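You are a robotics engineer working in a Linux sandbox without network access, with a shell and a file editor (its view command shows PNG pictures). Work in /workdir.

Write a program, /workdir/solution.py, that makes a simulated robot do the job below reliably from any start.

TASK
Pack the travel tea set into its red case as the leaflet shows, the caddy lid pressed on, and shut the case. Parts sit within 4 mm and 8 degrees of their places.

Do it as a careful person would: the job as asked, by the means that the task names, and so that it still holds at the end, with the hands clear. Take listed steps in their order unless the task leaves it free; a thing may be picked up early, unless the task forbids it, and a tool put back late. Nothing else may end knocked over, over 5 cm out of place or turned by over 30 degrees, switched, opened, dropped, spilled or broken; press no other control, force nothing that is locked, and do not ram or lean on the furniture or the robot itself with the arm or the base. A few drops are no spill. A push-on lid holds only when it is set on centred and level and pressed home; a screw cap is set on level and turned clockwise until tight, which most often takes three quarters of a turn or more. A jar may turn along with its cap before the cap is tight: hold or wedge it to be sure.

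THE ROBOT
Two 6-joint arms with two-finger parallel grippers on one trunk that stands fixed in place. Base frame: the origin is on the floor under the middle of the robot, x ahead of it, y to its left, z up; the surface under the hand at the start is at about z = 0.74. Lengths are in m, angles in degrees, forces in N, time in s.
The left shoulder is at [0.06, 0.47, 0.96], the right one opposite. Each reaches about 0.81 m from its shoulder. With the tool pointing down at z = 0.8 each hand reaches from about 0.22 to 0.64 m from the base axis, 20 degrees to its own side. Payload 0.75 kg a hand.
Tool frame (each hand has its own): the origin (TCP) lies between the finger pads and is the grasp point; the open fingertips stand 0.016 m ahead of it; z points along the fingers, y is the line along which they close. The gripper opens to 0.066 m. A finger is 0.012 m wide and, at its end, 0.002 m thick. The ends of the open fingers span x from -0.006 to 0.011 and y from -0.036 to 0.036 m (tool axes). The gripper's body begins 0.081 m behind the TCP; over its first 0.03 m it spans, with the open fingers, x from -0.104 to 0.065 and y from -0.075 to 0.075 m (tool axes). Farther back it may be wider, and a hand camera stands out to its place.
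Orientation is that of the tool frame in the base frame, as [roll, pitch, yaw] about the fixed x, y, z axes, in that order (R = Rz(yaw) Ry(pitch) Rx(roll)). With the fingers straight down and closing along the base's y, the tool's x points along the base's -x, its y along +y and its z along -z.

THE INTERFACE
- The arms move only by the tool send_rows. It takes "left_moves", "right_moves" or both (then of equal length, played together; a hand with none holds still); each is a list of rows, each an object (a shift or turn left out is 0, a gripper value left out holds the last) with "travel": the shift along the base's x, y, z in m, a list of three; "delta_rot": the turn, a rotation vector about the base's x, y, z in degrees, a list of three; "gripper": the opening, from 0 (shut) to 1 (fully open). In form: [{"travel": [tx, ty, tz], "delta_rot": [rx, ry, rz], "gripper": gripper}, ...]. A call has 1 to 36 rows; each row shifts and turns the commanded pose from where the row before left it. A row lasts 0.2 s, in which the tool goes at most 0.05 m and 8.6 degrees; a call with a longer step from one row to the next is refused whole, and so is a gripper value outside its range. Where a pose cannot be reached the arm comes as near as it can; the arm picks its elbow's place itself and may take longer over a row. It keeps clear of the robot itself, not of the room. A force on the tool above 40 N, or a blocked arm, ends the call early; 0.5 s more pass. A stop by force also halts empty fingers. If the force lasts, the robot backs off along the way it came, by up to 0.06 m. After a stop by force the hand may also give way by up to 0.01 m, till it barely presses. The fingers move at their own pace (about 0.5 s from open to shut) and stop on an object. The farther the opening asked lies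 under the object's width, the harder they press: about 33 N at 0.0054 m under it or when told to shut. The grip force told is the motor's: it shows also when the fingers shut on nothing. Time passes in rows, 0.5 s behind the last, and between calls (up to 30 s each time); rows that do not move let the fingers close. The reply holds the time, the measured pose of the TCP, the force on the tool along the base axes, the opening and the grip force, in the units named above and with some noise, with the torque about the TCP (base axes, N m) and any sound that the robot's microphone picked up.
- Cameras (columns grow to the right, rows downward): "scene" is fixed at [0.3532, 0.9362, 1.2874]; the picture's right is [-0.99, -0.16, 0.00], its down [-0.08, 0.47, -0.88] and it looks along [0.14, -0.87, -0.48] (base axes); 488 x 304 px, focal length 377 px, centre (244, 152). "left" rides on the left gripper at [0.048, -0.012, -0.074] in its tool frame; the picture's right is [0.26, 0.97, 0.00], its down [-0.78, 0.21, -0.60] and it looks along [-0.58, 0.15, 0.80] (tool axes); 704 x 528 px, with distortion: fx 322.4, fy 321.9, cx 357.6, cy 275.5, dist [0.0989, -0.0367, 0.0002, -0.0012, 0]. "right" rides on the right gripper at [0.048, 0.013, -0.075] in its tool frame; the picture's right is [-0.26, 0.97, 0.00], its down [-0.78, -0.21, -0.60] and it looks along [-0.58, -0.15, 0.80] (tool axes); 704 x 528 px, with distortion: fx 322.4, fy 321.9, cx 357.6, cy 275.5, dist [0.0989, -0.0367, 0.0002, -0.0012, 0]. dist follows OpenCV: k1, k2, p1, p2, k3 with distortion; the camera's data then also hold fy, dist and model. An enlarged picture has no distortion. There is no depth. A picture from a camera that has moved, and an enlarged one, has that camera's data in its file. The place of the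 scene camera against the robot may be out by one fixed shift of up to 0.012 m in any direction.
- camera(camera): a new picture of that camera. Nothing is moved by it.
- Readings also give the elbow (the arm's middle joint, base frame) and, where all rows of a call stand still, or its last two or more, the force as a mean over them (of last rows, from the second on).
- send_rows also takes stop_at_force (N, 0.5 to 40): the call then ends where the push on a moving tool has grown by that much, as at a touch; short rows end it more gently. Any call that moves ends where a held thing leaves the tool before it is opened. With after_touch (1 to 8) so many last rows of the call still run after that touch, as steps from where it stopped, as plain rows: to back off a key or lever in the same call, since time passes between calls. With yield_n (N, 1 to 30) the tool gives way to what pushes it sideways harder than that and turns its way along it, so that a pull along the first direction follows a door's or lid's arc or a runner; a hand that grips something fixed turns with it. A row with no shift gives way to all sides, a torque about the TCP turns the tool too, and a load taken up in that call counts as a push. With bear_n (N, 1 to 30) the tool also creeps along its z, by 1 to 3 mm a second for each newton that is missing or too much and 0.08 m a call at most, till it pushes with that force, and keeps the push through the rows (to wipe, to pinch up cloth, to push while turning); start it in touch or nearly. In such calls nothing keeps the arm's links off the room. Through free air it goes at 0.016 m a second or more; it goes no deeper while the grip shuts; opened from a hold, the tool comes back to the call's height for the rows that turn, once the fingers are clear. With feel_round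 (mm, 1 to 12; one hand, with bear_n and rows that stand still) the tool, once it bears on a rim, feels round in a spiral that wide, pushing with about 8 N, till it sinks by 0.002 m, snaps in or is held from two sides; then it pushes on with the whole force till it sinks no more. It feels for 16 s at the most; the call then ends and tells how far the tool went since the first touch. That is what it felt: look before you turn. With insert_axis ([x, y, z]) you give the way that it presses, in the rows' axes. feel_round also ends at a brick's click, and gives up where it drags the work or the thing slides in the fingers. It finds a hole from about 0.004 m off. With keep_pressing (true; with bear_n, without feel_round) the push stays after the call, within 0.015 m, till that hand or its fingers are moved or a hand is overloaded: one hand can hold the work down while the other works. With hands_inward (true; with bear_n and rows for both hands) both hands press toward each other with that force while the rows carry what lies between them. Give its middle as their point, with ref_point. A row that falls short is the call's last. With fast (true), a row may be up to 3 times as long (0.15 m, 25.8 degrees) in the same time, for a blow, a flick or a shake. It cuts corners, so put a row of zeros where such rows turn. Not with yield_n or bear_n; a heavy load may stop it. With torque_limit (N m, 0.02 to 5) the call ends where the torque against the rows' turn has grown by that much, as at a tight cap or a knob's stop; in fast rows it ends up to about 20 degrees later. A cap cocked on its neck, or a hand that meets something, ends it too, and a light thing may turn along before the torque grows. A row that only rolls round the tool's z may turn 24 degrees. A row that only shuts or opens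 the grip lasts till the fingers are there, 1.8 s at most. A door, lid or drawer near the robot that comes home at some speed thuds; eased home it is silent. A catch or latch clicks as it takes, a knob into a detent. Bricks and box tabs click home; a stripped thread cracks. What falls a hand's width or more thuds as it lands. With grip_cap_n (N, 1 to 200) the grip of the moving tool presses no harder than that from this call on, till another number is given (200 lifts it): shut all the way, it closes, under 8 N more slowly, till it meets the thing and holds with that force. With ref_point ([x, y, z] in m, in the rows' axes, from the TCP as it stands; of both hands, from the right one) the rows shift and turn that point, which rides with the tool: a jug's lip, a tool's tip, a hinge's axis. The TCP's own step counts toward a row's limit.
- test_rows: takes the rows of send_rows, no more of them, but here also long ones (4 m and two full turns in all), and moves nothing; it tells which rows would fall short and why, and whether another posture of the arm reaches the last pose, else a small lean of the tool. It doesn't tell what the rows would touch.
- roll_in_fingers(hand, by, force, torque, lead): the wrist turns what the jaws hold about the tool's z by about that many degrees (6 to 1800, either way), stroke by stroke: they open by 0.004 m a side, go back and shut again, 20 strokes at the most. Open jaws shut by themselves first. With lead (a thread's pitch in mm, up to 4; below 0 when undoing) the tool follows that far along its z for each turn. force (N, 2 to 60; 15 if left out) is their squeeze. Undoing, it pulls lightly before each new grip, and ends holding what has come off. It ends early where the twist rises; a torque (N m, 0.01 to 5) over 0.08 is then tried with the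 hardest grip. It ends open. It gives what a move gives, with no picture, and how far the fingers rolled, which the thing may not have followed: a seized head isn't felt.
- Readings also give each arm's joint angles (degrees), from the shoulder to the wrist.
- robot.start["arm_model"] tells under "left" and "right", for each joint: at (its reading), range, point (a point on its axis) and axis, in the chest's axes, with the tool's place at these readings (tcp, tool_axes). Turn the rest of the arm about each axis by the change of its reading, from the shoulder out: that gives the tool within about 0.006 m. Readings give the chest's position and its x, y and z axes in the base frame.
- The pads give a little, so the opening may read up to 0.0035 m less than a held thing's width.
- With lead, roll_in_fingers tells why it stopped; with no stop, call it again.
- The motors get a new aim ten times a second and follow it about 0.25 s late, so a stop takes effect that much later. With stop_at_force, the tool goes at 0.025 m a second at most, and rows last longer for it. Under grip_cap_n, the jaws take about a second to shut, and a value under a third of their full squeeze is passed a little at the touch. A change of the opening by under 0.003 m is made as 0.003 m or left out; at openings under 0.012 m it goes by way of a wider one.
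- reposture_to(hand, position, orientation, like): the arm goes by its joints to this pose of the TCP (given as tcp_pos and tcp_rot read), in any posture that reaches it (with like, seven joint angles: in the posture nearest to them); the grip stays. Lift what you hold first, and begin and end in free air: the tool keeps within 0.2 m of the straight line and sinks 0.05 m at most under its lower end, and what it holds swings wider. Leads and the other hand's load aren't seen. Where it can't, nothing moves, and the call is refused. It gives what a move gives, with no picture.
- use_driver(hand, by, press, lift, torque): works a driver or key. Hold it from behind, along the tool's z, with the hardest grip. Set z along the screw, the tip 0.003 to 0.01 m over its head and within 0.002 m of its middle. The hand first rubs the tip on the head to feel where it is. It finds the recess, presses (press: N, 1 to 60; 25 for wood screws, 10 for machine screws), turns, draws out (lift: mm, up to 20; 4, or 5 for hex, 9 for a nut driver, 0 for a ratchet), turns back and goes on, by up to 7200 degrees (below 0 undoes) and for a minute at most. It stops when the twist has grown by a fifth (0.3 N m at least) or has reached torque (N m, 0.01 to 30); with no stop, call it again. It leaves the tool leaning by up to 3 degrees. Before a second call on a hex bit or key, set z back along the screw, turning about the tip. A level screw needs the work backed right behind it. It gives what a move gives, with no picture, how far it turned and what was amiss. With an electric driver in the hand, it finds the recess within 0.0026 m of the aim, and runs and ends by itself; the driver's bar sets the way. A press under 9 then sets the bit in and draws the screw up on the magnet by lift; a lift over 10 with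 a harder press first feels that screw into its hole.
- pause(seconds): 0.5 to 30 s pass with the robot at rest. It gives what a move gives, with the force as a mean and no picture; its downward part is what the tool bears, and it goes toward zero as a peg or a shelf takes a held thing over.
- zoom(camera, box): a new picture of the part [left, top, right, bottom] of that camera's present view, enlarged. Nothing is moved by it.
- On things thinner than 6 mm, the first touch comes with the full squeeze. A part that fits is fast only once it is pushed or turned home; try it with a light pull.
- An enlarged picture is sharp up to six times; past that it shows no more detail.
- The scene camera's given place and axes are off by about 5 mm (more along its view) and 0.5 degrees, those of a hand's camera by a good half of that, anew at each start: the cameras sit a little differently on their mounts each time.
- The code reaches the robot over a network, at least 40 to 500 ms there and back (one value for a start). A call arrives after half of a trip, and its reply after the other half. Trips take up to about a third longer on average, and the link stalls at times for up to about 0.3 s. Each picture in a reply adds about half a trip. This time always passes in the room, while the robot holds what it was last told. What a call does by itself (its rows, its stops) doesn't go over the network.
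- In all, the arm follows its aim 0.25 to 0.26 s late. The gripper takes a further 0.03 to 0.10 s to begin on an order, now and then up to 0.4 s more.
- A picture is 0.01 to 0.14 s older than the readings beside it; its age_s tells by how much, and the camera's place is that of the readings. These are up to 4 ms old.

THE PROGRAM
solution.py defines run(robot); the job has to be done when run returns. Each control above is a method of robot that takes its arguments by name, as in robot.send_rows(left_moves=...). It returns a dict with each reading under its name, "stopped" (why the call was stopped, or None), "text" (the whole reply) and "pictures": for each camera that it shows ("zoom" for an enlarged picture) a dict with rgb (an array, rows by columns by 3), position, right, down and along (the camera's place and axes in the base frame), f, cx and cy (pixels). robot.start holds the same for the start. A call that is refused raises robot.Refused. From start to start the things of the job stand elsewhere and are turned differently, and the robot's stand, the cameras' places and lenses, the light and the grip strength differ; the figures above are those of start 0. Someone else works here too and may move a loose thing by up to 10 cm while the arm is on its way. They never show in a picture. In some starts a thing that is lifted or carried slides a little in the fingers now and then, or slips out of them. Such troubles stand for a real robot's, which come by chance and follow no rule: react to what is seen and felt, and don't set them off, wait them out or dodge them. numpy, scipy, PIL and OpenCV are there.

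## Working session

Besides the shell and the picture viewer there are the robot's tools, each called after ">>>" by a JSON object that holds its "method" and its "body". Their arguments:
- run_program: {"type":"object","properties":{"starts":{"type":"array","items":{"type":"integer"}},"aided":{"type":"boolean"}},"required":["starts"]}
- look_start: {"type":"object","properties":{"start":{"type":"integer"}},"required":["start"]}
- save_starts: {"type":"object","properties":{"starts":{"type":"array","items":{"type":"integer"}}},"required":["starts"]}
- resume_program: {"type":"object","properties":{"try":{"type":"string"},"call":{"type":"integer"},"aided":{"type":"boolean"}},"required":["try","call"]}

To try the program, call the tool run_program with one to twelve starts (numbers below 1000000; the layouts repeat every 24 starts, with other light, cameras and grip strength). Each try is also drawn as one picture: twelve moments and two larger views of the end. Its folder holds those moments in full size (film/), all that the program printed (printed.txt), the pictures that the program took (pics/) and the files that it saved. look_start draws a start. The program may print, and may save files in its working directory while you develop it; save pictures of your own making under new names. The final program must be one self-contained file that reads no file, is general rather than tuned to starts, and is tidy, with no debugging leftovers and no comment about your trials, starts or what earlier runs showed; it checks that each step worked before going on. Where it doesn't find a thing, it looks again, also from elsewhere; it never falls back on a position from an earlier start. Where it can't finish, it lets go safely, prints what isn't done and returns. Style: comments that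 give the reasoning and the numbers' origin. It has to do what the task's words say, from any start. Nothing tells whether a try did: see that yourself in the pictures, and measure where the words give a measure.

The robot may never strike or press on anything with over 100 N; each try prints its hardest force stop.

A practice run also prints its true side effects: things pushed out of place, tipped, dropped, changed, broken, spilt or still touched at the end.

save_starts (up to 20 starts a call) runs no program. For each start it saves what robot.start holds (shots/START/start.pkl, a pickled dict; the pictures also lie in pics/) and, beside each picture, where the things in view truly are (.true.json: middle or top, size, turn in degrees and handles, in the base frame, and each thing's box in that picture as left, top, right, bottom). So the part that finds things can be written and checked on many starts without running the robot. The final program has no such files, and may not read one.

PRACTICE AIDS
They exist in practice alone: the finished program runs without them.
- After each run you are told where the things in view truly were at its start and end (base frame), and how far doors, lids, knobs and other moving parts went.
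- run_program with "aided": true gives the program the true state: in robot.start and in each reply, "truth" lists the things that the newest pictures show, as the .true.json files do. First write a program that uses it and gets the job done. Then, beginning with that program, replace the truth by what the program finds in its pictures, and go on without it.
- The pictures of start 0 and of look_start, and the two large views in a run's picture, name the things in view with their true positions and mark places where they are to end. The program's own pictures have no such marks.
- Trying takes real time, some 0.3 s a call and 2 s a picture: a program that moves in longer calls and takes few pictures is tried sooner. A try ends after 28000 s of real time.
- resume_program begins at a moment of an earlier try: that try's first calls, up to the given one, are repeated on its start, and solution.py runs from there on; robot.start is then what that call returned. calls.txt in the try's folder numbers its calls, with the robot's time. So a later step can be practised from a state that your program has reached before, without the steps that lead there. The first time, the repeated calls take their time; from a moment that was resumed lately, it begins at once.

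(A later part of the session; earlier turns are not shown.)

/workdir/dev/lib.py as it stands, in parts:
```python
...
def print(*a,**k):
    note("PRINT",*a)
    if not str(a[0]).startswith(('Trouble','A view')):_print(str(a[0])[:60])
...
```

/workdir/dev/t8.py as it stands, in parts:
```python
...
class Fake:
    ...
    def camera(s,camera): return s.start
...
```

```bash
cd /workdir && cat runs/064_start149/printed.txt; grep -vc xx runs/064_start149/calls.txt; ls runs/064_start149/pics | wc -l; cat dev/mt.py; awk '{print $1,$2,$4}' runs/064_start149/calls.txt | awk '{d=$2-p; p=$2; printf "%s:%s:%.1f ", $1, substr($3,1,1), d}' | fold -w 200 | head -50
```

```text
Trouble: the left arm: stopped in row 4 (left hand): the force on the tool passed its limit at 46 N (the readings are from after the stop); the commanded pose is now the measured one
Trouble: the left arm: stopped in row 3 (left hand): the force on the tool passed its limit at 43 N (the readings are from after the stop); the commanded pose is now the measured one
Trouble: the basket is not where it was
Trouble: the jug is not where it was
The tea set is packed and the case is shut.
952
338
import sys,glob,re
from PIL import Image,ImageDraw
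d,cols,sc=sys.argv[1],int(sys.argv[2]),float(sys.argv[3])
fs=sorted(glob.glob(f'/workdir/runs/{d}/pics/*.png'),key=lambda p:int(re.search(r'/(\d+)_[a-z]+\.png',p).group(1)))
num=lambda p:int(re.search(r'/(\d+)_[a-z]+\.png',p).group(1))
sel=[]
for a in sys.argv[4:]:
    lo,_,hi=a.partition('-');sel+=[p for p in fs if int(lo)<=num(p)<=int(hi or lo)]
W,H=int(704*sc),int(528*sc)
m=Image.new('RGB',(cols*W,(len(sel)+cols-1)//cols*H))
for k,p in enumerate(sel):
    m.paste(Image.open(p).convert('RGB').point(lambda v:int(255*(v/255)**.7)).resize((W,H),Image.LANCZOS),(k%cols*W,k//cols*H));ImageDraw.Draw(m).text((k%cols*W+3,k//cols*H+3),p.split('/')[-1][:-4],fill='yellow')
m.save('/tmp/m.png');print(len(sel),m.size)
1:s:1.5 2:s:1.7 3:c:0.3 4:s:4.3 5:c:0.2 6:s:3.6 7:s:4.4 8:c:0.3 9:s:3.4 10:c:0.2 11:s:5.5 12:c:0.2 13:s:2.7 14:c:0.2 15:s:4.6 16:c:0.3 17:s:2.4 18:c:0.3 19:s:3.8 20:c:0.2 21:s:4.6 22:c:0.3 23:s:4.7 24
:c:0.2 25:c:0.5 26:s:6.8 27:s:5.3 28:c:0.3 29:s:4.2 30:c:0.2 31:s:3.9 32:c:0.2 33:s:4.6 34:c:0.3 35:s:4.1 36:c:0.2 37:s:3.7 38:c:0.2 39:s:2.5 40:c:0.2 41:s:2.6 42:c:0.3 43:s:3.9 44:c:0.3 45:s:5.8 46:c
:0.2 47:s:3.9 48:c:0.2 49:s:3.5 50:c:0.2 51:s:2.7 52:c:0.3 53:s:2.3 54:c:0.2 55:s:3.2 56:c:0.2 57:s:3.0 58:c:0.3 59:s:3.5 60:c:0.2 61:s:2.6 62:c:0.2 63:s:3.4 64:c:0.3 65:s:2.3 66:c:0.2 67:s:2.8 68:c:0
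.2 69:s:2.9 70:c:0.3 71:s:4.5 72:c:0.2 73:s:2.7 74:c:0.3 75:s:2.5 76:c:0.2 77:s:35.7 78:c:0.3 79:s:2.1 80:s:0.9 81:s:1.0 82:s:1.0 83:s:0.9 84:s:1.0 85:s:0.9 86:s:1.1 87:c:0.2 88:s:1.6 89:s:1.9 90:c:0.
3 91:s:8.4 92:c:0.2 93:s:1.9 94:s:1.0 95:s:1.0 96:s:0.9 97:s:1.0 98:s:0.9 99:s:1.0 100:s:0.9 101:s:1.0 102:s:1.0 103:s:1.3 104:s:2.2 105:s:1.9 106:c:0.3 107:s:18.9 108:c:0.3 109:s:2.1 110:s:1.0 111:s:
0.9 112:s:1.0 113:s:0.9 114:s:1.0 115:s:1.0 116:s:0.9 117:c:0.3 118:s:1.5 119:s:1.9 120:c:0.3 121:s:6.8 122:c:0.3 123:s:1.9 124:s:0.9 125:s:1.0 126:s:1.0 127:s:0.9 128:s:1.0 129:s:0.9 130:s:1.0 131:s:
1.0 132:s:0.9 133:s:1.0 134:s:1.3 135:s:2.0 136:s:1.9 137:c:0.3 138:s:5.2 139:c:0.3 140:s:2.1 141:s:1.6 142:s:0.9 143:s:1.0 144:s:0.9 145:s:1.0 146:s:0.9 147:s:1.0 148:s:0.9 149:s:1.4 150:s:1.6 151:s:
1.7 152:s:1.8 153:s:1.5 154:s:1.8 155:s:1.6 156:s:1.5 157:s:1.7 158:s:1.5 159:s:1.8 160:s:1.5 161:s:1.6 162:s:1.8 163:s:1.7 164:s:1.1 165:s:1.7 166:s:2.6 167:s:3.3 168:s:3.0 169:c:0.3 170:s:15.2 171:c
:0.2 172:s:2.2 173:s:1.0 174:s:1.0 175:s:0.9 176:s:1.0 177:s:0.9 178:c:0.3 179:s:1.5 180:s:2.0 181:c:0.2 182:s:4.8 183:s:8.9 184:c:0.3 185:s:2.0 186:s:0.9 187:s:1.0 188:s:0.9 189:s:1.0 190:s:1.0 191:s
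:0.9 192:s:1.0 193:s:0.9 194:s:1.0 195:s:0.9 196:s:1.0 197:s:1.0 198:s:0.9 199:s:1.0 200:s:0.9 201:s:1.0 202:s:1.0 203:s:0.9 204:s:1.6 205:s:2.0 206:s:1.9 207:c:0.3 208:s:2.6 209:c:0.3 210:s:2.5 211:c
:0.3 212:s:5.6 213:c:0.3 214:s:2.1 215:s:0.9 216:s:1.0 217:s:0.9 218:s:1.0 219:s:1.0 220:c:0.2 221:s:1.9 222:s:2.0 223:c:0.2 224:s:4.6 225:s:10.2 226:s:5.6 227:c:0.2 228:s:2.0 229:s:0.9 230:s:1.0 231:
s:0.9 232:s:1.0 233:s:1.0 234:s:0.9 235:s:1.0 236:s:0.9 237:s:1.0 238:s:0.9 239:s:1.0 240:s:1.0 241:s:0.9 242:s:1.0 243:s:0.9 244:s:1.0 245:s:0.9 246:s:1.0 247:s:1.0 248:s:0.9 249:s:1.0 250:s:1.0 251:
s:0.9 252:s:1.0 253:s:1.3 254:s:2.0 255:s:1.9 256:c:0.3 257:s:2.7 258:c:0.3 259:s:2.3 260:c:0.2 261:s:4.7 262:c:0.2 263:s:2.2 264:s:0.9 265:s:1.0 266:s:0.9 267:s:1.0 268:s:1.0 269:s:0.9 270:s:1.0 271:
c:0.2 272:s:1.6 273:s:1.9 274:c:0.3 275:s:10.1 276:s:3.6 277:c:0.2 278:s:2.2 279:s:0.9 280:s:1.0 281:s:0.9 282:s:1.0 283:s:0.9 284:s:1.0 285:s:0.9 286:s:1.0 287:s:1.0 288:s:0.9 289:s:1.0 290:s:0.9 291
:s:1.0 292:s:0.9 293:s:1.0 294:s:1.0 295:s:0.9 296:s:1.0 297:s:0.9 298:s:1.0 299:s:1.4 300:s:2.1 301:s:2.0 302:c:0.2 303:s:3.2 304:c:0.2 305:s:2.2 306:c:0.2 307:s:6.3 308:s:3.0 309:c:0.3 310:s:2.1 311
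:s:1.7 312:s:1.9 313:s:1.4 314:s:1.0 315:s:2.3 316:s:3.4 317:c:0.2 318:s:4.8 319:c:0.3 320:s:2.1 321:s:1.8 322:s:1.4 323:s:0.9 324:s:2.4 325:s:3.9 326:c:0.3 327:s:6.5 328:c:0.3 329:s:2.2 330:s:1.7 331
:s:1.8 332:s:1.8 333:s:1.0 334:c:0.3 335:s:1.1 336:s:2.5 337:s:3.7 338:c:0.2 339:s:3.1 340:c:0.2 341:s:2.7 342:c:0.3 343:s:3.3 344:c:0.2 345:s:14.3 346:c:0.2 347:s:2.3 348:s:0.9 349:s:1.0 350:s:0.9 35
1:s:1.0 352:s:1.0 353:s:0.9 354:s:1.0 355:s:1.0 356:c:0.2 357:s:1.5 358:s:2.0 359:c:0.2 360:s:11.4 361:s:8.0 362:s:2.9 363:c:0.3 364:s:1.9 365:s:1.0 366:s:1.0 367:s:0.9 368:s:1.0 369:s:0.9 370:s:1.0 3
71:s:0.9 372:s:1.0 373:s:1.0 374:s:0.9 375:s:1.4 376:s:2.3 377:s:2.0 378:c:0.2 379:s:2.9 380:c:0.2 381:s:2.1 382:s:1.0 383:s:1.0 384:s:0.9 385:s:1.0 386:s:0.9 387:s:1.0 388:s:1.0 389:s:1.1 390:c:0.3 3
91:s:1.9 392:s:1.9 393:c:0.3 394:s:10.4 395:s:1.3 396:c:0.3 397:s:2.0 398:s:0.9 399:s:1.0 400:s:1.0 401:s:0.9 402:s:1.0 403:s:0.9 404:s:1.0 405:s:1.0 406:s:0.9 407:s:1.0 408:s:1.3 409:s:2.0 410:s:2.2 
411:c:0.2 412:s:3.3 413:c:0.2 414:s:2.1 415:c:0.3 416:s:2.9 417:c:0.2 418:s:29.1 419:c:0.2 420:s:2.2 421:s:1.0 422:s:1.0 423:s:0.9 424:s:1.0 425:s:0.9 426:c:0.3 427:s:1.5 428:s:2.1 429:c:0.2 430:s:7.3
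 431:c:0.3 432:s:1.9 433:s:1.0 434:s:1.0 435:s:0.9 436:s:1.0 437:s:0.9 438:s:1.0 439:s:0.9 440:s:1.0 441:s:0.9 442:s:1.0 443:s:1.0 444:s:0.9 445:s:1.0 446:s:1.0 447:s:0.9 448:s:1.0 449:s:0.9 450:s:1.0
 451:s:1.0 452:s:0.9 453:s:1.0 454:s:0.9 455:s:1.4 456:s:1.8 457:s:1.9 458:c:0.3 459:s:2.6 460:c:0.3 461:s:2.1 462:c:0.2 463:s:1.9 464:c:0.3 465:s:4.9 466:c:0.2 467:s:2.1 468:s:1.0 469:s:0.9 470:s:1.0
 471:s:0.9 472:s:1.0 473:c:0.3 474:s:1.4 475:s:2.0 476:c:0.3 477:s:4.1 478:s:11.6 479:s:8.0 480:s:3.0 481:c:0.2 482:s:2.0 483:s:0.9 484:s:1.0 485:s:1.2 486:s:0.9 487:s:1.0 488:s:0.9 489:s:1.0 490:s:0.
9 491:s:1.0 492:s:1.0 493:s:0.9 494:s:1.0 495:s:1.0 496:s:1.0 497:s:1.4 498:s:1.9 499:s:2.1 500:c:0.2 501:s:7.5 502:s:8.0 503:s:1.1 504:c:0.3 505:s:1.1 506:s:2.4 507:s:3.1 508:c:0.2 509:s:2.7 510:c:0.
3 511:s:2.1 512:c:0.2 513:s:3.1 514:c:0.3 515:s:31.3 516:c:0.2 517:s:2.1 518:s:1.0 519:s:1.0 520:s:0.9 521:s:1.0 522:s:0.9 523:s:1.0 524:s:0.9 525:c:0.3 526:s:1.5 527:s:2.0 528:c:0.3 529:s:9.4 530:s:3
.8 531:c:0.2 532:s:2.2 533:s:0.9 534:s:1.0 535:s:0.9 536:s:1.0 537:s:0.9 538:s:1.0 539:s:0.9 540:s:1.0 541:s:1.0 542:s:0.9 543:s:1.0 544:s:0.9 545:s:1.0 546:s:1.0 547:s:0.9 548:s:1.0 549:s:0.9 550:s:1
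.4 551:s:2.4 552:s:1.9 553:c:0.3 554:s:3.8 555:c:0.3 556:s:2.1 557:c:0.2 558:s:2.4 559:c:0.2 560:s:2.1 561:c:0.2 562:s:2.7 563:c:0.3 564:s:5.8 565:c:0.2 566:s:2.2 567:s:1.0 568:s:1.0 569:s:0.9 570:s:1
.0 571:s:0.9 572:s:1.0 573:c:0.3 574:s:1.5 575:s:2.1 576:c:0.3 577:s:4.5 578:s:9.4 579:s:1.3 580:c:0.3 581:s:2.2 582:s:0.9 583:s:1.0 584:s:1.1 585:s:1.0 586:s:1.1 587:s:0.9 588:s:1.0 589:s:0.9 590:s:1
.0 591:s:0.9 592:s:1.0 593:s:1.0 594:s:0.9 595:s:1.0 596:s:0.9 597:s:1.0 598:s:1.0 599:s:1.3 600:s:2.0 601:s:1.9 602:c:0.3 603:s:4.9 604:s:6.5 605:c:0.3 606:s:2.1 607:s:1.0 608:s:1.0 609:s:0.9 610:s:1
.0 611:s:1.0 612:s:0.9 613:s:1.0 614:s:0.9 615:c:0.3 616:s:1.7 617:s:1.9 618:c:0.3 619:s:9.4 620:c:0.2 621:s:2.2 622:s:1.5 623:s:1.6 624:s:0.9 625:s:1.1 626:s:0.9 627:s:1.0 628:s:1.0 629:s:0.9 630:s:1
.1 631:s:0.9 632:s:1.0 633:s:1.0 634:s:0.9 635:s:1.0 636:s:0.9 637:s:1.0 638:s:1.0 639:s:0.9 640:s:0.9 641:s:1.0 642:s:1.4 643:s:2.3 644:s:2.0 645:c:0.2 646:s:6.8 647:c:0.3 648:s:2.2 649:s:0.9 650:s:1
.0 651:s:0.9 652:s:1.0 653:s:0.9 654:c:0.3 655:s:1.6 656:s:2.1 657:c:0.3 658:s:10.3 659:s:3.9 660:c:0.3 661:s:2.2 662:s:1.5 663:s:1.6 664:s:1.5 665:s:1.0 666:s:1.0 667:s:0.9 668:s:1.0 669:s:0.9 670:s:
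1.0 671:s:0.9 672:s:1.0 673:s:1.0 674:s:0.9 675:s:1.1 676:s:0.9 677:s:1.0 678:s:0.9 679:s:1.0 680:s:1.3 681:s:2.0 682:s:1.9 683:c:0.3 684:s:5.9 685:s:4.3 686:s:1.8 687:s:1.0 688:s:0.9 689:s:1.0 690:s:
0.9 691:s:1.0 692:s:1.0 693:s:0.9 694:s:1.0 695:s:0.9 696:s:1.0 697:s:0.9 698:s:1.0 699:s:1.0 700:s:1.0 701:s:1.0 702:s:0.9 703:s:1.2 704:s:1.9 705:s:1.4 706:c:0.3 707:s:5.2 708:c:0.2 709:s:2.2 710:s:
1.1 711:s:0.9 712:s:1.0 713:s:1.0 714:s:0.9 715:s:1.2 716:c:0.2 717:s:1.7 718:s:2.0 719:c:0.2 720:s:5.7 721:c:0.3 722:s:2.0 723:s:0.9 724:s:1.0 725:s:0.9 726:s:1.0 727:s:1.0 728:s:0.9 729:s:1.0 730:s:
1.0 731:s:0.9 732:s:1.0 733:s:0.9 734:s:1.0 735:s:0.9 736:s:1.0 737:s:0.9 738:s:1.1 739:s:1.0 740:s:1.3 741:s:2.0 742:s:2.0 743:c:0.2 744:s:2.6 745:s:1.7 746:s:1.0 747:s:0.9 748:s:1.0 749:s:1.0 750:s:
1.0 751:s:0.9 752:s:1.0 753:s:0.9 754:s:1.1 755:s:1.0 756:s:0.9 757:s:1.0 758:s:1.0 759:s:2.0 760:s:1.3 761:c:0.3 762:s:3.5 763:c:0.3 764:s:2.1 765:s:0.9 766:s:1.0 767:s:0.9 768:s:1.0 769:s:1.0 770:s:
0.9 771:c:0.3 772:s:1.5 773:s:1.9 774:c:0.3 775:s:4.5 776:s:9.8 777:s:1.6 778:c:0.2 779:s:2.0 780:s:0.9 781:s:1.0 782:s:1.0 783:s:0.9 784:s:1.0 785:s:1.0 786:s:0.9 787:s:1.0 788:s:0.9 789:s:1.0 790:s:
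1.0 791:s:0.9 792:s:1.0 793:s:0.9 794:s:1.4 795:s:2.0 796:s:1.9 797:c:0.3 798:s:4.8 799:c:0.2 800:s:2.1 801:s:0.9 802:s:1.0 803:s:1.0 804:s:0.9 805:s:1.0 806:s:0.9 807:s:1.1 808:c:0.2 809:s:1.5 810:s:
2.0 811:c:0.2 812:s:8.4 813:c:0.3 814:s:1.9 815:s:1.0 816:s:0.9 817:s:1.0 818:s:0.9 819:s:1.0 820:s:0.9 821:s:1.0 822:s:1.0 823:s:0.9 824:s:1.0 825:s:0.9 826:s:1.0 827:s:1.0 828:s:0.9 829:s:1.0 830:s:
1.3 831:s:2.0 832:s:1.9 833:c:0.3 834:s:5.0 835:s:3.9 836:c:0.3 837:s:2.1 838:s:0.9 839:s:1.0 840:s:1.0 841:s:0.9 842:s:1.0 843:s:1.0 844:c:0.3 845:s:1.5 846:s:1.9 847:c:0.3 848:s:9.3 849:c:0.3 850:s:
2.1 851:s:0.9 852:s:1.0 853:s:0.9 854:s:1.0 855:s:1.0 856:s:0.9 857:s:1.0 858:s:0.9 859:s:1.0 860:s:0.9 861:s:1.0 862:s:1.0 863:s:0.9 864:s:1.0 865:s:1.0 866:s:0.9 867:s:1.8 868:s:1.9 869:s:2.0 870:c:
0.2 871:s:4.7 872:c:0.3 873:s:2.1 874:s:0.9 875:s:1.0 876:s:1.0 877:s:0.9 878:s:1.0 879:s:0.9 880:c:0.3 881:s:1.5 882:s:1.9 883:c:0.3 884:s:6.4 885:c:0.3 886:s:1.9 887:s:0.9 888:s:1.0 889:s:1.0 890:s:
0.9 891:s:1.0 892:s:1.0 893:s:0.9 894:s:1.0 895:s:0.9 896:s:1.0 897:s:0.9 898:s:1.0 899:s:0.9 900:s:1.0 901:s:1.4 902:s:1.9 903:s:2.0 904:c:0.2 905:s:2.9 906:c:0.3 907:s:2.1 908:c:0.2 909:s:3.9 910:c:
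0.3 911:s:9.2 912:s:6.0 913:s:2.2 914:s:3.1 915:s:2.0 916:s:1.9 917:s:2.3 918:s:1.8 919:s:1.7 920:s:1.8 921:s:1.8 922:s:1.7 923:s:1.8 924:s:1.9 925:s:2.0 926:s:2.0 927:s:1.9 928:s:2.0 929:s:1.9 930:s:
3.2 931:s:3.2 932:s:0.9 933:s:1.4 934:s:2.1 935:s:3.2 936:s:1.7 937:s:1.0 938:s:1.0 939:s:0.9 940:s:1.0 941:s:0.9 942:s:1.0 943:s:1.0 944:s:0.9 945:s:1.0 946:s:0.9 947:s:1.0 948:s:1.0 949:s:2.0 950:s:
1.4 951:s:4.3 952:s:1.6 
```

View /workdir/runs/064_start149/film.png

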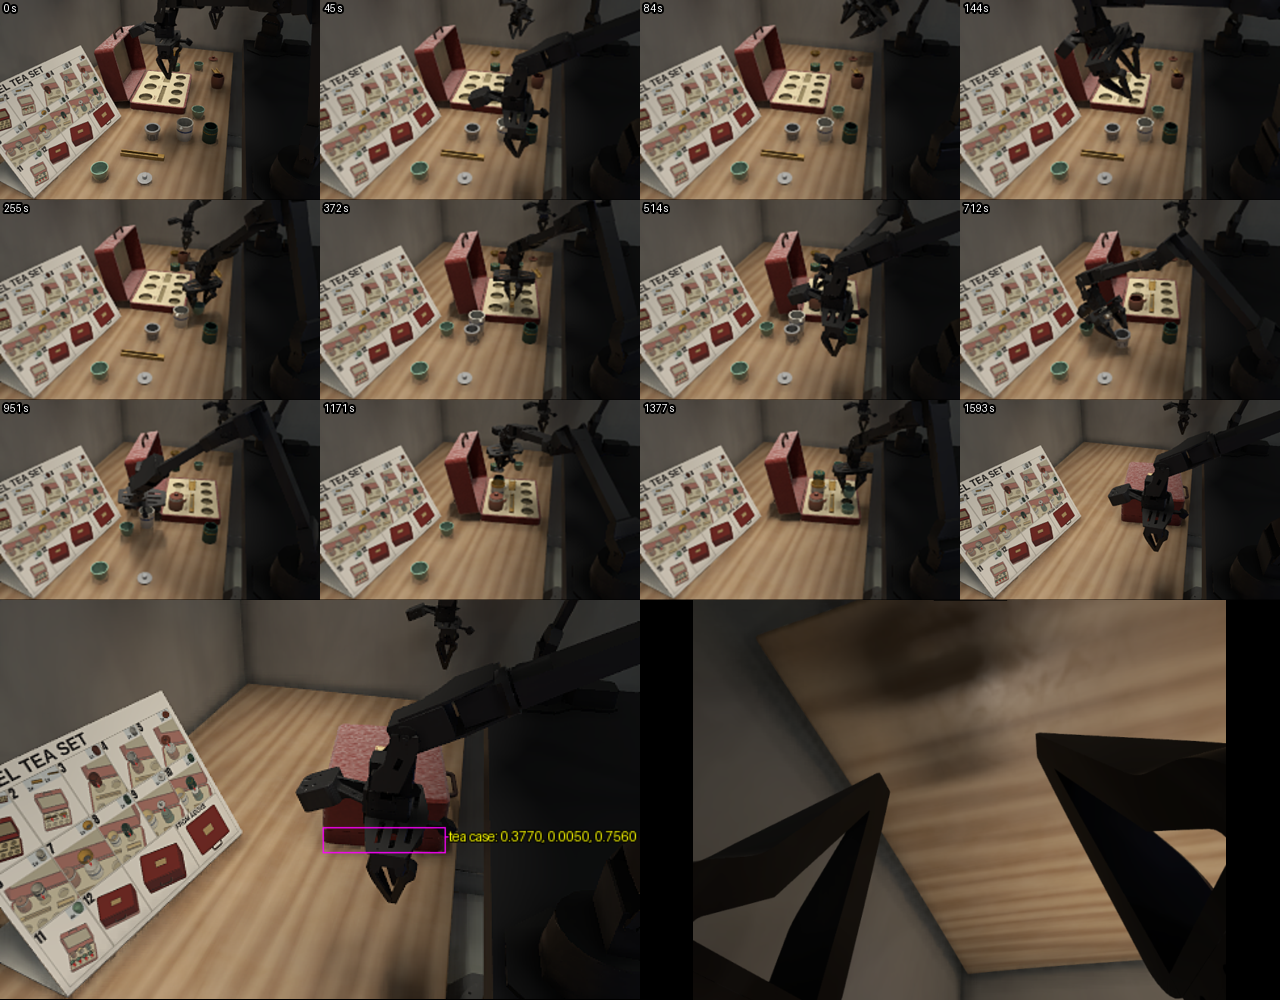

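```bash
cd /workdir && awk '$4=="camera"{n++; if($1>300&&$1<360) printf "%s->%d ", $1, n}' runs/064_start149/calls.txt; echo; ls runs/064_start149/pics | sed -n '1,8p' | tr '\n' ' '; python3 dev/mt.py 064_start149 3 0.6 71-79
```

```text
302->68 304->69 306->70 309->71 317->72 319->73 326->74 328->75 334->76 338->77 340->78 342->79 344->80 346->81 356->82 359->83 
000_left.json 000_left.png 000_right.json 000_right.png 000_scene.json 000_scene.png 003_right.json 003_right.png 3 (1266, 316)
```

View /tmp/m.png

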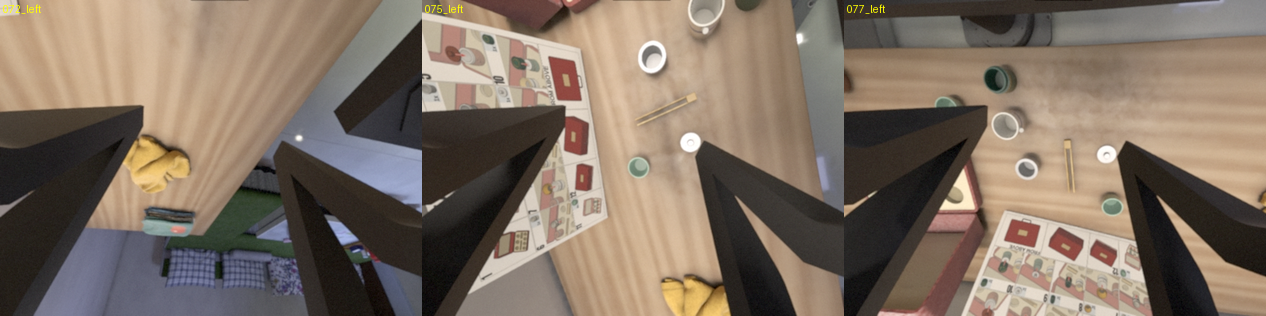

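```bash
cd /workdir && python3 dev/mt.py 064_start149 3 0.6 307-337
```

```text
3 (1266, 316)
```

View /tmp/m.png

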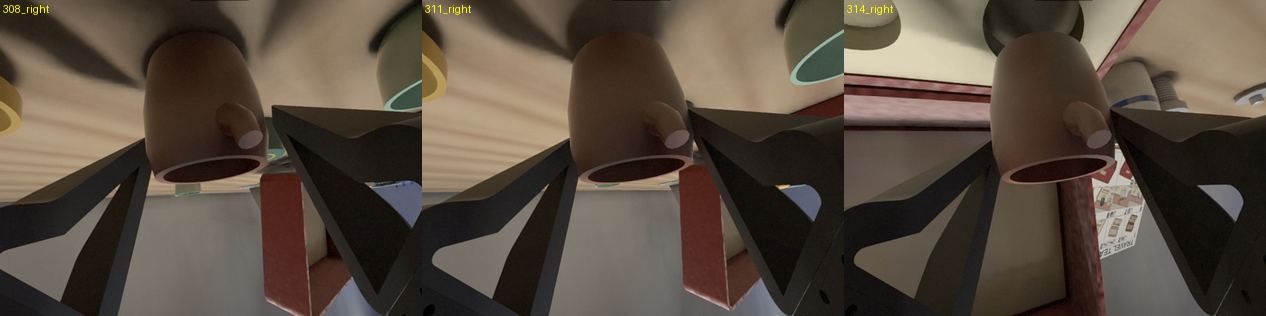

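```bash
cd /workdir && ls runs/064_start149/pics/*.png | xargs -n1 basename | grep -v '^000' | sort -n | sed -n '71,77p' | tr '\n' ' '; a=$(ls runs/064_start149/pics/*.png | xargs -n1 basename | grep -v '^000' | sort -n | sed -n '71p' | cut -d_ -f1); b=$(ls runs/064_start149/pics/*.png | xargs -n1 basename | grep -v '^000' | sort -n | sed -n '76p' | cut -d_ -f1); python3 dev/mt.py 064_start149 3 0.6 $a-$b
```

```text
348_left.png 356_left.png 358_left.png 366_left.png 368_left.png 374_left.png 378_left.png 6 (1266, 632)
```

View /tmp/m.png

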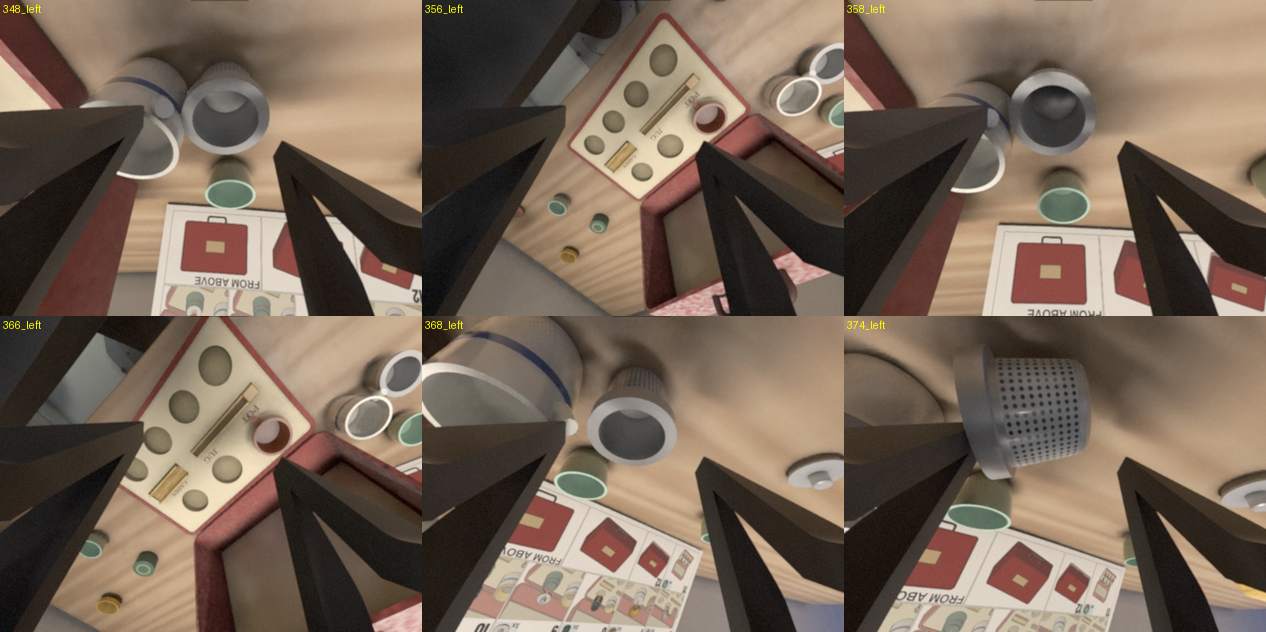

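```bash
cd /workdir && python3 - <<'EOF'
import glob,re
fs=sorted([f for f in glob.glob('runs/064_start149/pics/*.png') if not f.split('/')[-1].startswith('000')],key=lambda p:int(re.search(r'/(\d+)_[a-z]+\.png',p).group(1)))
cs=[l.split()[0] for l in open('runs/064_start149/calls.txt') if l.split()[3]=='camera']
print([(c,f.split('/')[-1]) for c,f in zip(cs,fs) if 100<int(c)<212])
EOF
sed -n 1,232p src/70_planning.py
```

```text
[('106', '130_right.png'), ('108', '133_left.png'), ('117', '142_left.png'), ('120', '146_left.png'), ('122', '148_left.png'), ('137', '164_left.png'), ('139', '167_right.png'), ('169', '199_right.png'), ('171', '202_left.png'), ('178', '209_left.png'), ('181', '212_left.png'), ('184', '216_left.png'), ('207', '240_left.png'), ('209', '242_left.png'), ('211', '244_left.png')]


# ---------------------------------------------------------------- choosing grips

HOVER = 22 * MM                             # how far above a thing the hand stops to look


@functools.cache
def grips_for(part):
    """Tool poses, in the part's frame, in which it can be held, and how awkward each is."""
    tilts = np.arange(-45, 56, 5) * DEG
    if part.is_bar:
        # Past 25 degrees of lean, the far finger would pass over the tongs.
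        leans = span(40 if part.kind == 'scoop' else 25, 5) * DEG
        ways = grid(np.arange(0, part.period - DEG, np.pi), tilts, leans, span(0.4, 0.4) * part.radius)
    elif part.spout is not None:
        ways = grid(np.r_[span(60, 7.5) - 90, span(60, 7.5) + 90] * DEG, tilts, (0,), (0,))
    elif isinstance(part, Toppled):
        ways = grid((0, np.pi), tilts, (0,), (part.grip_x,))
    else:
        ways = grid((0,), tilts, (0,), (0,))
    heading, tilt, lean, along = ways.T
    # Fingers that lean take the scoop by its near wall, which leans the same way.
    aside = -11.5 * MM * np.sign(lean) * (np.abs(lean) > 7 * DEG) * (part.kind == 'scoop')
    # The lower end of a tilted fingertip is what grips a bar's flat side, and it has to clear a knob's plate.
    has_knob = part.width < 0.02 and not part.is_bar
    places = np.c_[along, aside, part.grip_z + (4 * part.is_bar + 1.5 * has_knob) * MM * np.abs(np.sin(tilt))]
    grips = frame(places, tool_rotation(heading, tilt, lean)) @ frame(-PAD)
    # With a little tilt the camera sees both the foot of the part and what is under it.
    # A thin knob, though, would swing into line with the fingers.
    best_tilt = 0 if has_knob else 10 * DEG
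    # The picture ends 43 mm from the fingers; only with both ends in it can a bar be placed lengthwise.
    unseen = part.is_bar * np.maximum(part.radius + np.cos(heading) * along - 43 * MM, 0)
    awkward = ((1 + part.is_tight) * ((tilt - best_tilt) / (30 * DEG)) ** 2
               + np.abs(lean) / (10 * DEG) + np.abs(along) / 0.08 + np.minimum(unseen / 0.02, 1.3))
    if part.spout is not None:              # the fingers have to pass it on their way down
        fingers = np.concatenate([finger_corners(part.width, side, np.arange(0, 50, 4)) for side in (-1, 1)])
        passing = carry(grips, fingers)[:, None] + grid((0,), (0,), np.arange(0, 0.03, 0.005))[:, None]
        clear = part.solids(np.eye(4))[-1].distance(passing).min((1, 2)) > 4 * MM
        grips, awkward = grips[clear], awkward[clear]
    return grips, awkward


def width_in(part, grip):
    """How wide the part is where that grip takes it: off its middle, that is its 3 mm wall."""
    return 3 * MM if abs(carry(grip, PAD[None])[0, 1]) > 6 * MM else part.width


def settled(part, grips):
    """The grips as they are once the part is lifted: it rolls until it lies flat against the fingers."""
    lean = np.arcsin(grips[:, 2, 1])
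    roll = np.clip(lean, -7 * DEG, 7 * DEG) * (part.kind == 'scoop') - lean     # the slant of the scoop's wall
    rotations = Rotation.from_rotvec(np.cross(grips[:, :3, 1], UP) * (roll / np.cos(lean))[:, None]).as_matrix()
    return frame(carry(grips, PAD[None])[:, 0], rotations @ grips[:, :3, :3]) @ frame(-PAD)


def opening_for(width):
    return min(width + 13 * MM, FULL_OPEN)


def clear_of(part, tools):
    """From a grip, the tool pose with the fingertips just above the part."""
    return shifted(tools, (part.height - part.grip_z + 9 * MM) * UP)


def backed_off(part, tools):
    """From a grip, the tool pose from which to look at the part: back along the camera's line of sight."""
    return clear_of(part, tools) @ frame(HOVER * np.array([0.44, 0, -0.9]))


class Planner(Scene):
    """Chooses which hand takes a part and how, and where to set it down for another grip."""

    def cramp(self, arm, stations, solids, opening, spare=1.0, fine=False):
        """How cramped the arm is over some stations (stations x choices x pose); infinite if it can't be there.

        A plan is made with something to spare, as the move itself will come out a little different.
        For fine work it counts more that the arm isn't stretched, for then it moves in jerks.
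        """
        leeway = arm.leeway(stations).min(0)
        cramp = np.full(len(leeway), np.inf)
        near = leeway > (4 * spare - 3) * DEG
        if near.any():
            room = np.min([arm.clearance(tools[near], solids, opening) for tools in stations], 0)
            twist = np.abs(arm.joints_for(stations[0][near])[:, 5])
            stretch = np.maximum(1 - leeway[near] / (15 * DEG), 0)
            cramp[near] = np.where(room < spare * 3 * MM, np.inf, 3 * np.maximum(1 - room / (12 * MM), 0) ** 2
                                   + (6 if fine else 2) * stretch ** 2 + 0.15 * twist)
        return cramp

    def strain(self, arm, part, pose, grips, spare=1.0):
        """For each grip, how cramped it is with the part at that pose.

        The part may be turned in any way that leaves it looking the same; the best turns are returned too.
        """
        turns = upright((0, 0, 0), np.arange(0, 359 * DEG, part.period or 10 * DEG))
        tools = (pose @ turns @ grips[:, None]).reshape(-1, 4, 4)
        stations = np.array([tools, shifted(tools, (part.depth + HOVER) * UP), backed_off(part, tools)])
        supports = self.supports(part, pose)
        opening = opening_for(part.width)
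        strain = self.cramp(arm, stations, self.solids([part] + supports), opening, spare, fine=bool(supports))
        if supports:                        # they leave room for level fingers; others have to keep clear of them
            leaning = np.abs(tools[:, 2, 1]) > np.sin(10 * DEG)
            strain[leaning] = np.inf
            if leaning.any() and tilt_of(pose) > 12 * DEG:
                strain[leaning] = 2 + self.cramp(arm, stations[:, leaning], self.solids([part]), opening, spare)
        strain = strain.reshape(len(grips), -1)
        return strain.min(1), turns[strain.argmin(1)]

    def at_seat(self, part, pose):
        return part is part.standing and norm((pose - part.seat(self.case))[:2, 3]) < 0.02

    def supports(self, part, pose):
        """What a part at that pose stands in or on, other than the table."""
        if part.below is not None and self.at_seat(part, pose):
            return [part.below] + self.supports(part.below, pose)
        return ['tray'] * int(pose[2, 3] > TABLE + 9 * MM)

    def grips_at(self, part, pose, usable=slice(None)):
        """For each arm and each of the part's grips, what it costs at that pose."""
        grips, awkward = grips_for(part)
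        costs = np.full((2, len(grips)), np.inf)
        costs[:, usable] = [self.strain(arm, part, pose, grips[usable])[0] for arm in self.arms]
        return costs + awkward

    def seating(self, part):
        """The same at the part's seat. Past 45 degrees of tilt the camera sees that edge on."""
        grips, awkward = grips_for(part)
        if isinstance(part, Toppled):       # it is only to be stood up, in a grip that the standing part has too
            tilt = np.arctan2(*-(inverse(part.rest) @ grips)[:, 2, :3:2].T)
            return np.tile(np.where(np.abs(tilt - 5 * DEG) < 51 * DEG, awkward + tilt ** 2, np.inf), (2, 1))
        grazing = grips[:, 2, 0] < -np.sin(47 * DEG)
        return (self.grips_at(part, part.seat(self.case), np.abs(grips[:, 2, 1]) < 0.01)
                + np.where(grazing, np.inf if part.play < MM else 0.5, 0))

    def retaking(self, arm, part, pose, costs):
        """About the least that it costs to take a part from a pose, if its grips have these costs besides."""
        order = np.argsort(costs)[:np.isfinite(costs).sum()]
        for some in (order[:25], order[::3]) if part.period else (order[:3], order):
            least = np.min(costs[some] + self.strain(arm, part, pose, grips_for(part)[0][some])[0])
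            if np.isfinite(least):
                break
        return least

    def stopover(self, part, arm, grips, costs, onward):
        """The best free place on the table for a part that is brought in one of these grips.

        onward tells what each arm and grip cost for the step after.
        Returns the whole cost, the grip's number and the part's pose there.
        """
        takers = np.flatnonzero(np.isfinite(onward).any(1))
        best = (np.inf, 0, None)
        if len(takers) == 0:
            return best
        places = grid(np.arange(0.22, 0.72, 0.01), span(0.62, 0.01), [TABLE + 0.01] * (4 if part.period else 1))
        poses = upright(places - 0.01 * UP, self.random.uniform(-np.pi, np.pi, len(places)))
        # The part lies within its half width of these points.
        core = carry(poses, grid(np.unique(span(1, 0.5) * (part.radius - part.half_width)),
                                 (0, -0.015)[:1 + (part.spout is not None)], (0.01, 0.05)))
        room = np.min([solid.distance(core) for solid in self.solids(without=[part])]
                      + [5 * MM - self.table.distance(core)], (0, 2)) - part.half_width
        ranges = np.array([norm((places - who.shoulder)[:, :2]) for who in self.arms])
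        # Beyond 0.56 m from a shoulder the hand has to tilt more and more.
        stretch = np.maximum(ranges - 0.56, 0) / 0.1
        hassle = 2 * np.maximum(1 - room / 0.04, 0) + norm(places - part.pose[:3, 3]) + norm(
            places - part.seat(self.case)[:3, 3])
        promise = hassle + stretch[self.arms.index(arm)] ** 2 + stretch[takers].min(0) ** 2
        promise += self.random.uniform(0, 1.5, len(places)) + np.where(room > 12 * MM, 0, np.inf)
        for tried, k in enumerate(np.argsort(promise)[:min(np.isfinite(promise).sum(), 500)]):
            if tried > (150 if part.period else 40) and np.isfinite(best[0]):
                break
            pose = poses[k]
            there = costs + self.strain(arm, part, pose, grips)[0] + hassle[k]
            if there.min() + onward.min() < best[0]:
                away = min(self.retaking(self.arms[t], part, pose, onward[t]) for t in takers)
                best = min(best, (there.min() + away, there.argmin(), pose), key=lambda plan: plan[0])
        return best

    def plan(self, part, keep_off=None):
        """The arm and the grip with which to take a part, and a stopover's pose if it needs one.

        With keep_off, the part is only to be set aside, out of the way of these solids.
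        """
        grips, awkward = grips_for(part)
        taking = self.grips_at(part, part.pose)
        for arm, grip in part.failed:       # so that the same slant isn't tried over and over
            taking[self.arms.index(arm)] += 0.6 * (norm(grips[:, 2, :3] - grip[2, :3]) < 8 * DEG)
        onward = np.array([awkward, awkward]) if keep_off else self.seating(part)
        direct = taking + onward - awkward + (np.inf if keep_off else 0)
        plans = [(costs.min(), arm, costs.argmin(), None) for arm, costs in zip(self.arms, direct)]
        for arm, costs in zip(self.arms, taking):
            if costs.min() + 2 < direct.min():          # a second grip counts as 2
                some = np.argsort(costs)[:min(np.isfinite(costs).sum(), 40 if part.period else 12)]
                with self.supposing(more=keep_off or ()):
                    cost, k, pose = self.stopover(part, arm, settled(part, grips[some]), costs[some], onward)
                plans.append((cost + 2, arm, some[k], pose))
        cost, arm, k, stopover = min(plans, key=lambda plan: plan[0])
        if not np.isfinite(cost):
            raise Trouble(f'neither hand can move the {part.name} from where it is')
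        self.noted = dict(cost=cost, direct=direct.min(), grip=Rotation.from_matrix(grips[k][:3, :3] @ DOWN).as_euler('ZYX', degrees=True) * [1, -1, 1], via=None if stopover is None else stopover[:2, 3])  #DEV
        return arm, self.strain(arm, part, part.pose, grips[k:k + 1])[1][0] @ grips[k], stopover

    def alone(self, part):
        """For planning: the scene with no other part on the table."""
        return self.supposing(gone=[other for other in self.loose_parts() if other is not part])

    def plan_clearing(self, part, keep_off=None):
        """For a part that others hinder: the one to set aside first, and the plan for that."""
        with self.alone(part):
            arm, grip, stopover = self.plan(part, keep_off)
        spots = [carry(part.pose @ grip, -0.04 * UP[None])[0]] + ([] if stopover is None else [stopover[:3, 3]])
        needed = [Solid(frame(spot), (0.12, 0.12, 0.12), True) for spot in spots]
        tight = spots[-1 if np.isfinite(self.grips_at(part, part.pose).min()) else 0]
        for other in sorted(self.loose_parts(), key=lambda other: norm(other.pose[:2, 3] - tight[:2]))[:4]:
            if other is not part:
                with contextlib.suppress(Trouble):
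                    return other, *self.plan(other, needed + (keep_off or []))
        raise Trouble(f'no room can be made for moving the {part.name}')

    def plan_push(self, places, without):
        """The arm and the tool pose with which shut fingers bear on one of the places, and their point that does."""
        number, heading, tilt = grid(range(len(places)), np.arange(0, 360, 15) * DEG, np.arange(0, 50, 5) * DEG).T
        tips = PAD + np.outer(tilt > 0, (5 * MM, 0, 0))         # tilted, the fingertips touch with their lower end
        tools = frame(places[number.astype(int)], tool_rotation(heading, tilt)) @ frame(-tips)
        stations = np.array([tools, shifted(tools, HOVER * UP)])
        costs = np.array([self.cramp(arm, stations, self.solids(without), 0) + (tilt / (20 * DEG)) ** 2
                          + (arm is not self.busy) for arm in self.arms])
        who, k = np.unravel_index(costs.argmin(), costs.shape)
        if not np.isfinite(costs[who, k]):
            raise Trouble('neither hand can press there')
        return self.arms[who], tools[k], tips[k]
```

```bash
cd /workdir && python3 dev/mt.py 064_start149 4 0.45 133-242
```

```text
13 (1264, 948)
```

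View /tmp/m.png

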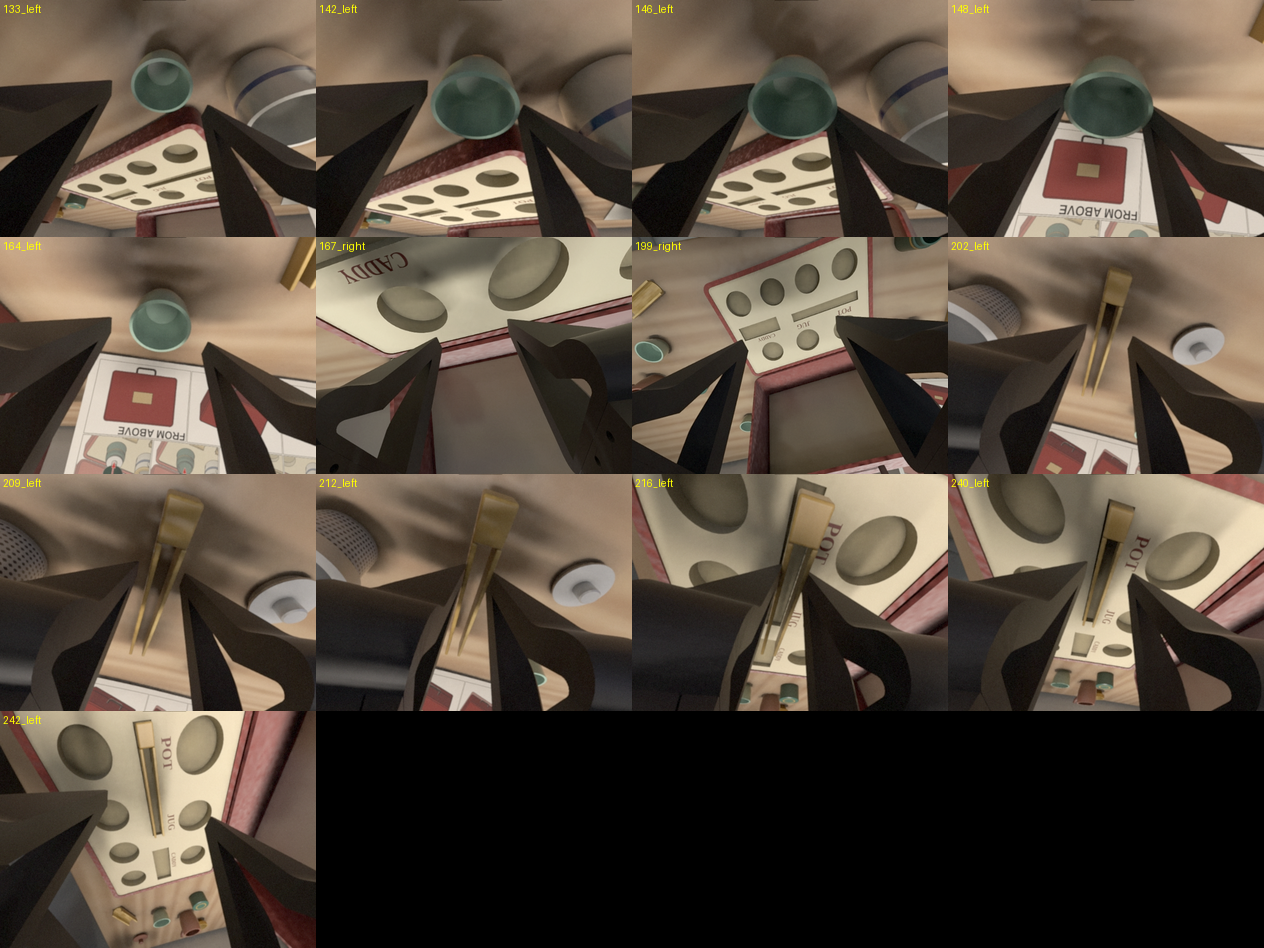

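```bash
cd /workdir && cat > dev/probe5.py <<'EOF'
def run(robot):
    r = robot.camera(camera='scene')
EOF
cp dev/probe5.py solution.py
```

```text
(no output)
```

>>> {"method": "resume_program", "body": {"try": "064_start149", "call": 139, "aided": true}}

```text
start 149: the program ran to its end; ended at 286 s after 1 calls; force stops 0; side effects: none; picture: runs/075_start149/film.png
truly, at the start (base frame, m): tea case middle [0.512, -0.039, 0.756], turned -86.0 degrees; clay teapot middle [0.283, -0.167, 0.769], turned -20.0 degrees; infuser basket middle [0.472, 0.274, 0.762], turned 38.0 degrees; teapot lid middle [0.331, -0.475, 0.752], turned 174.0 degrees; porcelain jug middle [0.368, 0.248, 0.774], turned 167.0 degrees; brass strainer middle [0.552, -0.479, 0.752], turned -153.0 degrees; small tea caddy middle [0.281, 0.232, 0.77], turned -31.0 degrees; caddy stopper middle [0.442, 0.46, 0.75], turned -5.0 degrees; small tea cup middle [0.569, 0.481, 0.758], turned -65.0 degrees; small tea cup middle [0.339, 0.105, 0.758], turned 164.0 degrees; small tea cup middle [0.697, -0.209, 0.758], turned -165.0 degrees; small tea cup middle [0.395, -0.328, 0.758], turned -99.0 degrees; bamboo tongs middle [0.477, 0.374, 0.748], turned 5.0 degrees; bamboo scoop middle [0.298, -0.294, 0.748], turned -67.0 degrees; caddy lid middle [0.512, -0.289, 0.756], turned 6.0 degrees; leaflet middle [0.758, 0.375, 0.873], turned -101.0 degrees
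truly, at the end (base frame, m): tea case middle [0.512, -0.039, 0.756], turned -86.0 degrees; clay teapot middle [0.485, -0.395, 0.769], turned -59.0 degrees; infuser basket middle [0.472, 0.281, 0.762], turned 36.0 degrees; teapot lid middle [0.331, -0.475, 0.752], turned 174.0 degrees; porcelain jug middle [0.467, 0.23, 0.774], turned -143.0 degrees; small tea caddy middle [0.281, 0.232, 0.77], turned -31.0 degrees; caddy stopper middle [0.442, 0.46, 0.75], turned -5.0 degrees; small tea cup middle [0.569, 0.481, 0.758], turned -65.0 degrees; small tea cup middle [0.565, 0.277, 0.758], turned -164.0 degrees; small tea cup middle [0.395, -0.328, 0.758], turned -99.0 degrees; bamboo tongs middle [0.477, 0.374, 0.748], turned 5.0 degrees; bamboo scoop middle [0.298, -0.294, 0.748], turned -67.0 degrees; caddy lid middle [0.512, -0.289, 0.756], turned 6.0 degrees; tea case lid middle [0.705, -0.026, 0.874], turned to 102.0 degrees (shut 0.0, open 102.0); leaflet middle [0.758, 0.375, 0.873], turned -101.0 degrees
truly, parts that move: tea case lid turns from 0 (shut) to 102 (open) degrees: 102 at the start, 102 to 102 on the way, 102 at the end
```

>>> {"method": "resume_program", "body": {"try": "064_start149", "call": 169, "aided": true}}

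```text
start 149: the program ran to its end; ended at 332 s after 1 calls; force stops 0; side effects: none; picture: runs/076_start149/film.png
truly, at the start (base frame, m): tea case middle [0.512, -0.039, 0.756], turned -86.0 degrees; clay teapot middle [0.283, -0.167, 0.769], turned -20.0 degrees; infuser basket middle [0.472, 0.274, 0.762], turned 38.0 degrees; teapot lid middle [0.331, -0.475, 0.752], turned 174.0 degrees; porcelain jug middle [0.368, 0.248, 0.774], turned 167.0 degrees; brass strainer middle [0.552, -0.479, 0.752], turned -153.0 degrees; small tea caddy middle [0.281, 0.232, 0.77], turned -31.0 degrees; caddy stopper middle [0.442, 0.46, 0.75], turned -5.0 degrees; small tea cup middle [0.569, 0.481, 0.758], turned -65.0 degrees; small tea cup middle [0.339, 0.105, 0.758], turned 164.0 degrees; small tea cup middle [0.697, -0.209, 0.758], turned -165.0 degrees; small tea cup middle [0.395, -0.328, 0.758], turned -99.0 degrees; bamboo tongs middle [0.477, 0.374, 0.748], turned 5.0 degrees; bamboo scoop middle [0.298, -0.294, 0.748], turned -67.0 degrees; caddy lid middle [0.512, -0.289, 0.756], turned 6.0 degrees; leaflet middle [0.758, 0.375, 0.873], turned -101.0 degrees
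truly, at the end (base frame, m): tea case middle [0.382, 0.004, 0.756], turned -82.0 degrees; clay teapot middle [0.485, -0.395, 0.769], turned -59.0 degrees; infuser basket middle [0.472, 0.281, 0.762], turned 36.0 degrees; porcelain jug middle [0.467, 0.23, 0.774], turned -143.0 degrees; brass strainer middle [0.552, -0.479, 0.752], turned -153.0 degrees; small tea caddy middle [0.281, 0.232, 0.77], turned -31.0 degrees; caddy stopper middle [0.442, 0.46, 0.75], turned -5.0 degrees; small tea cup middle [0.569, 0.481, 0.758], turned -65.0 degrees; small tea cup middle [0.565, 0.277, 0.758], turned -164.0 degrees; small tea cup middle [0.697, -0.213, 0.758], turned -166.0 degrees; small tea cup middle [0.395, -0.328, 0.758], turned -99.0 degrees; bamboo tongs middle [0.477, 0.374, 0.748], turned 5.0 degrees; bamboo scoop middle [0.298, -0.294, 0.748], turned -67.0 degrees; caddy lid middle [0.512, -0.289, 0.756], turned 6.0 degrees; tea case lid middle [0.574, 0.03, 0.874], turned to 102.0 degrees (shut 0.0, open 102.0)
truly, parts that move: tea case lid turns from 0 (shut) to 102 (open) degrees: 102 at the start, 102 to 102 on the way, 102 at the end
```

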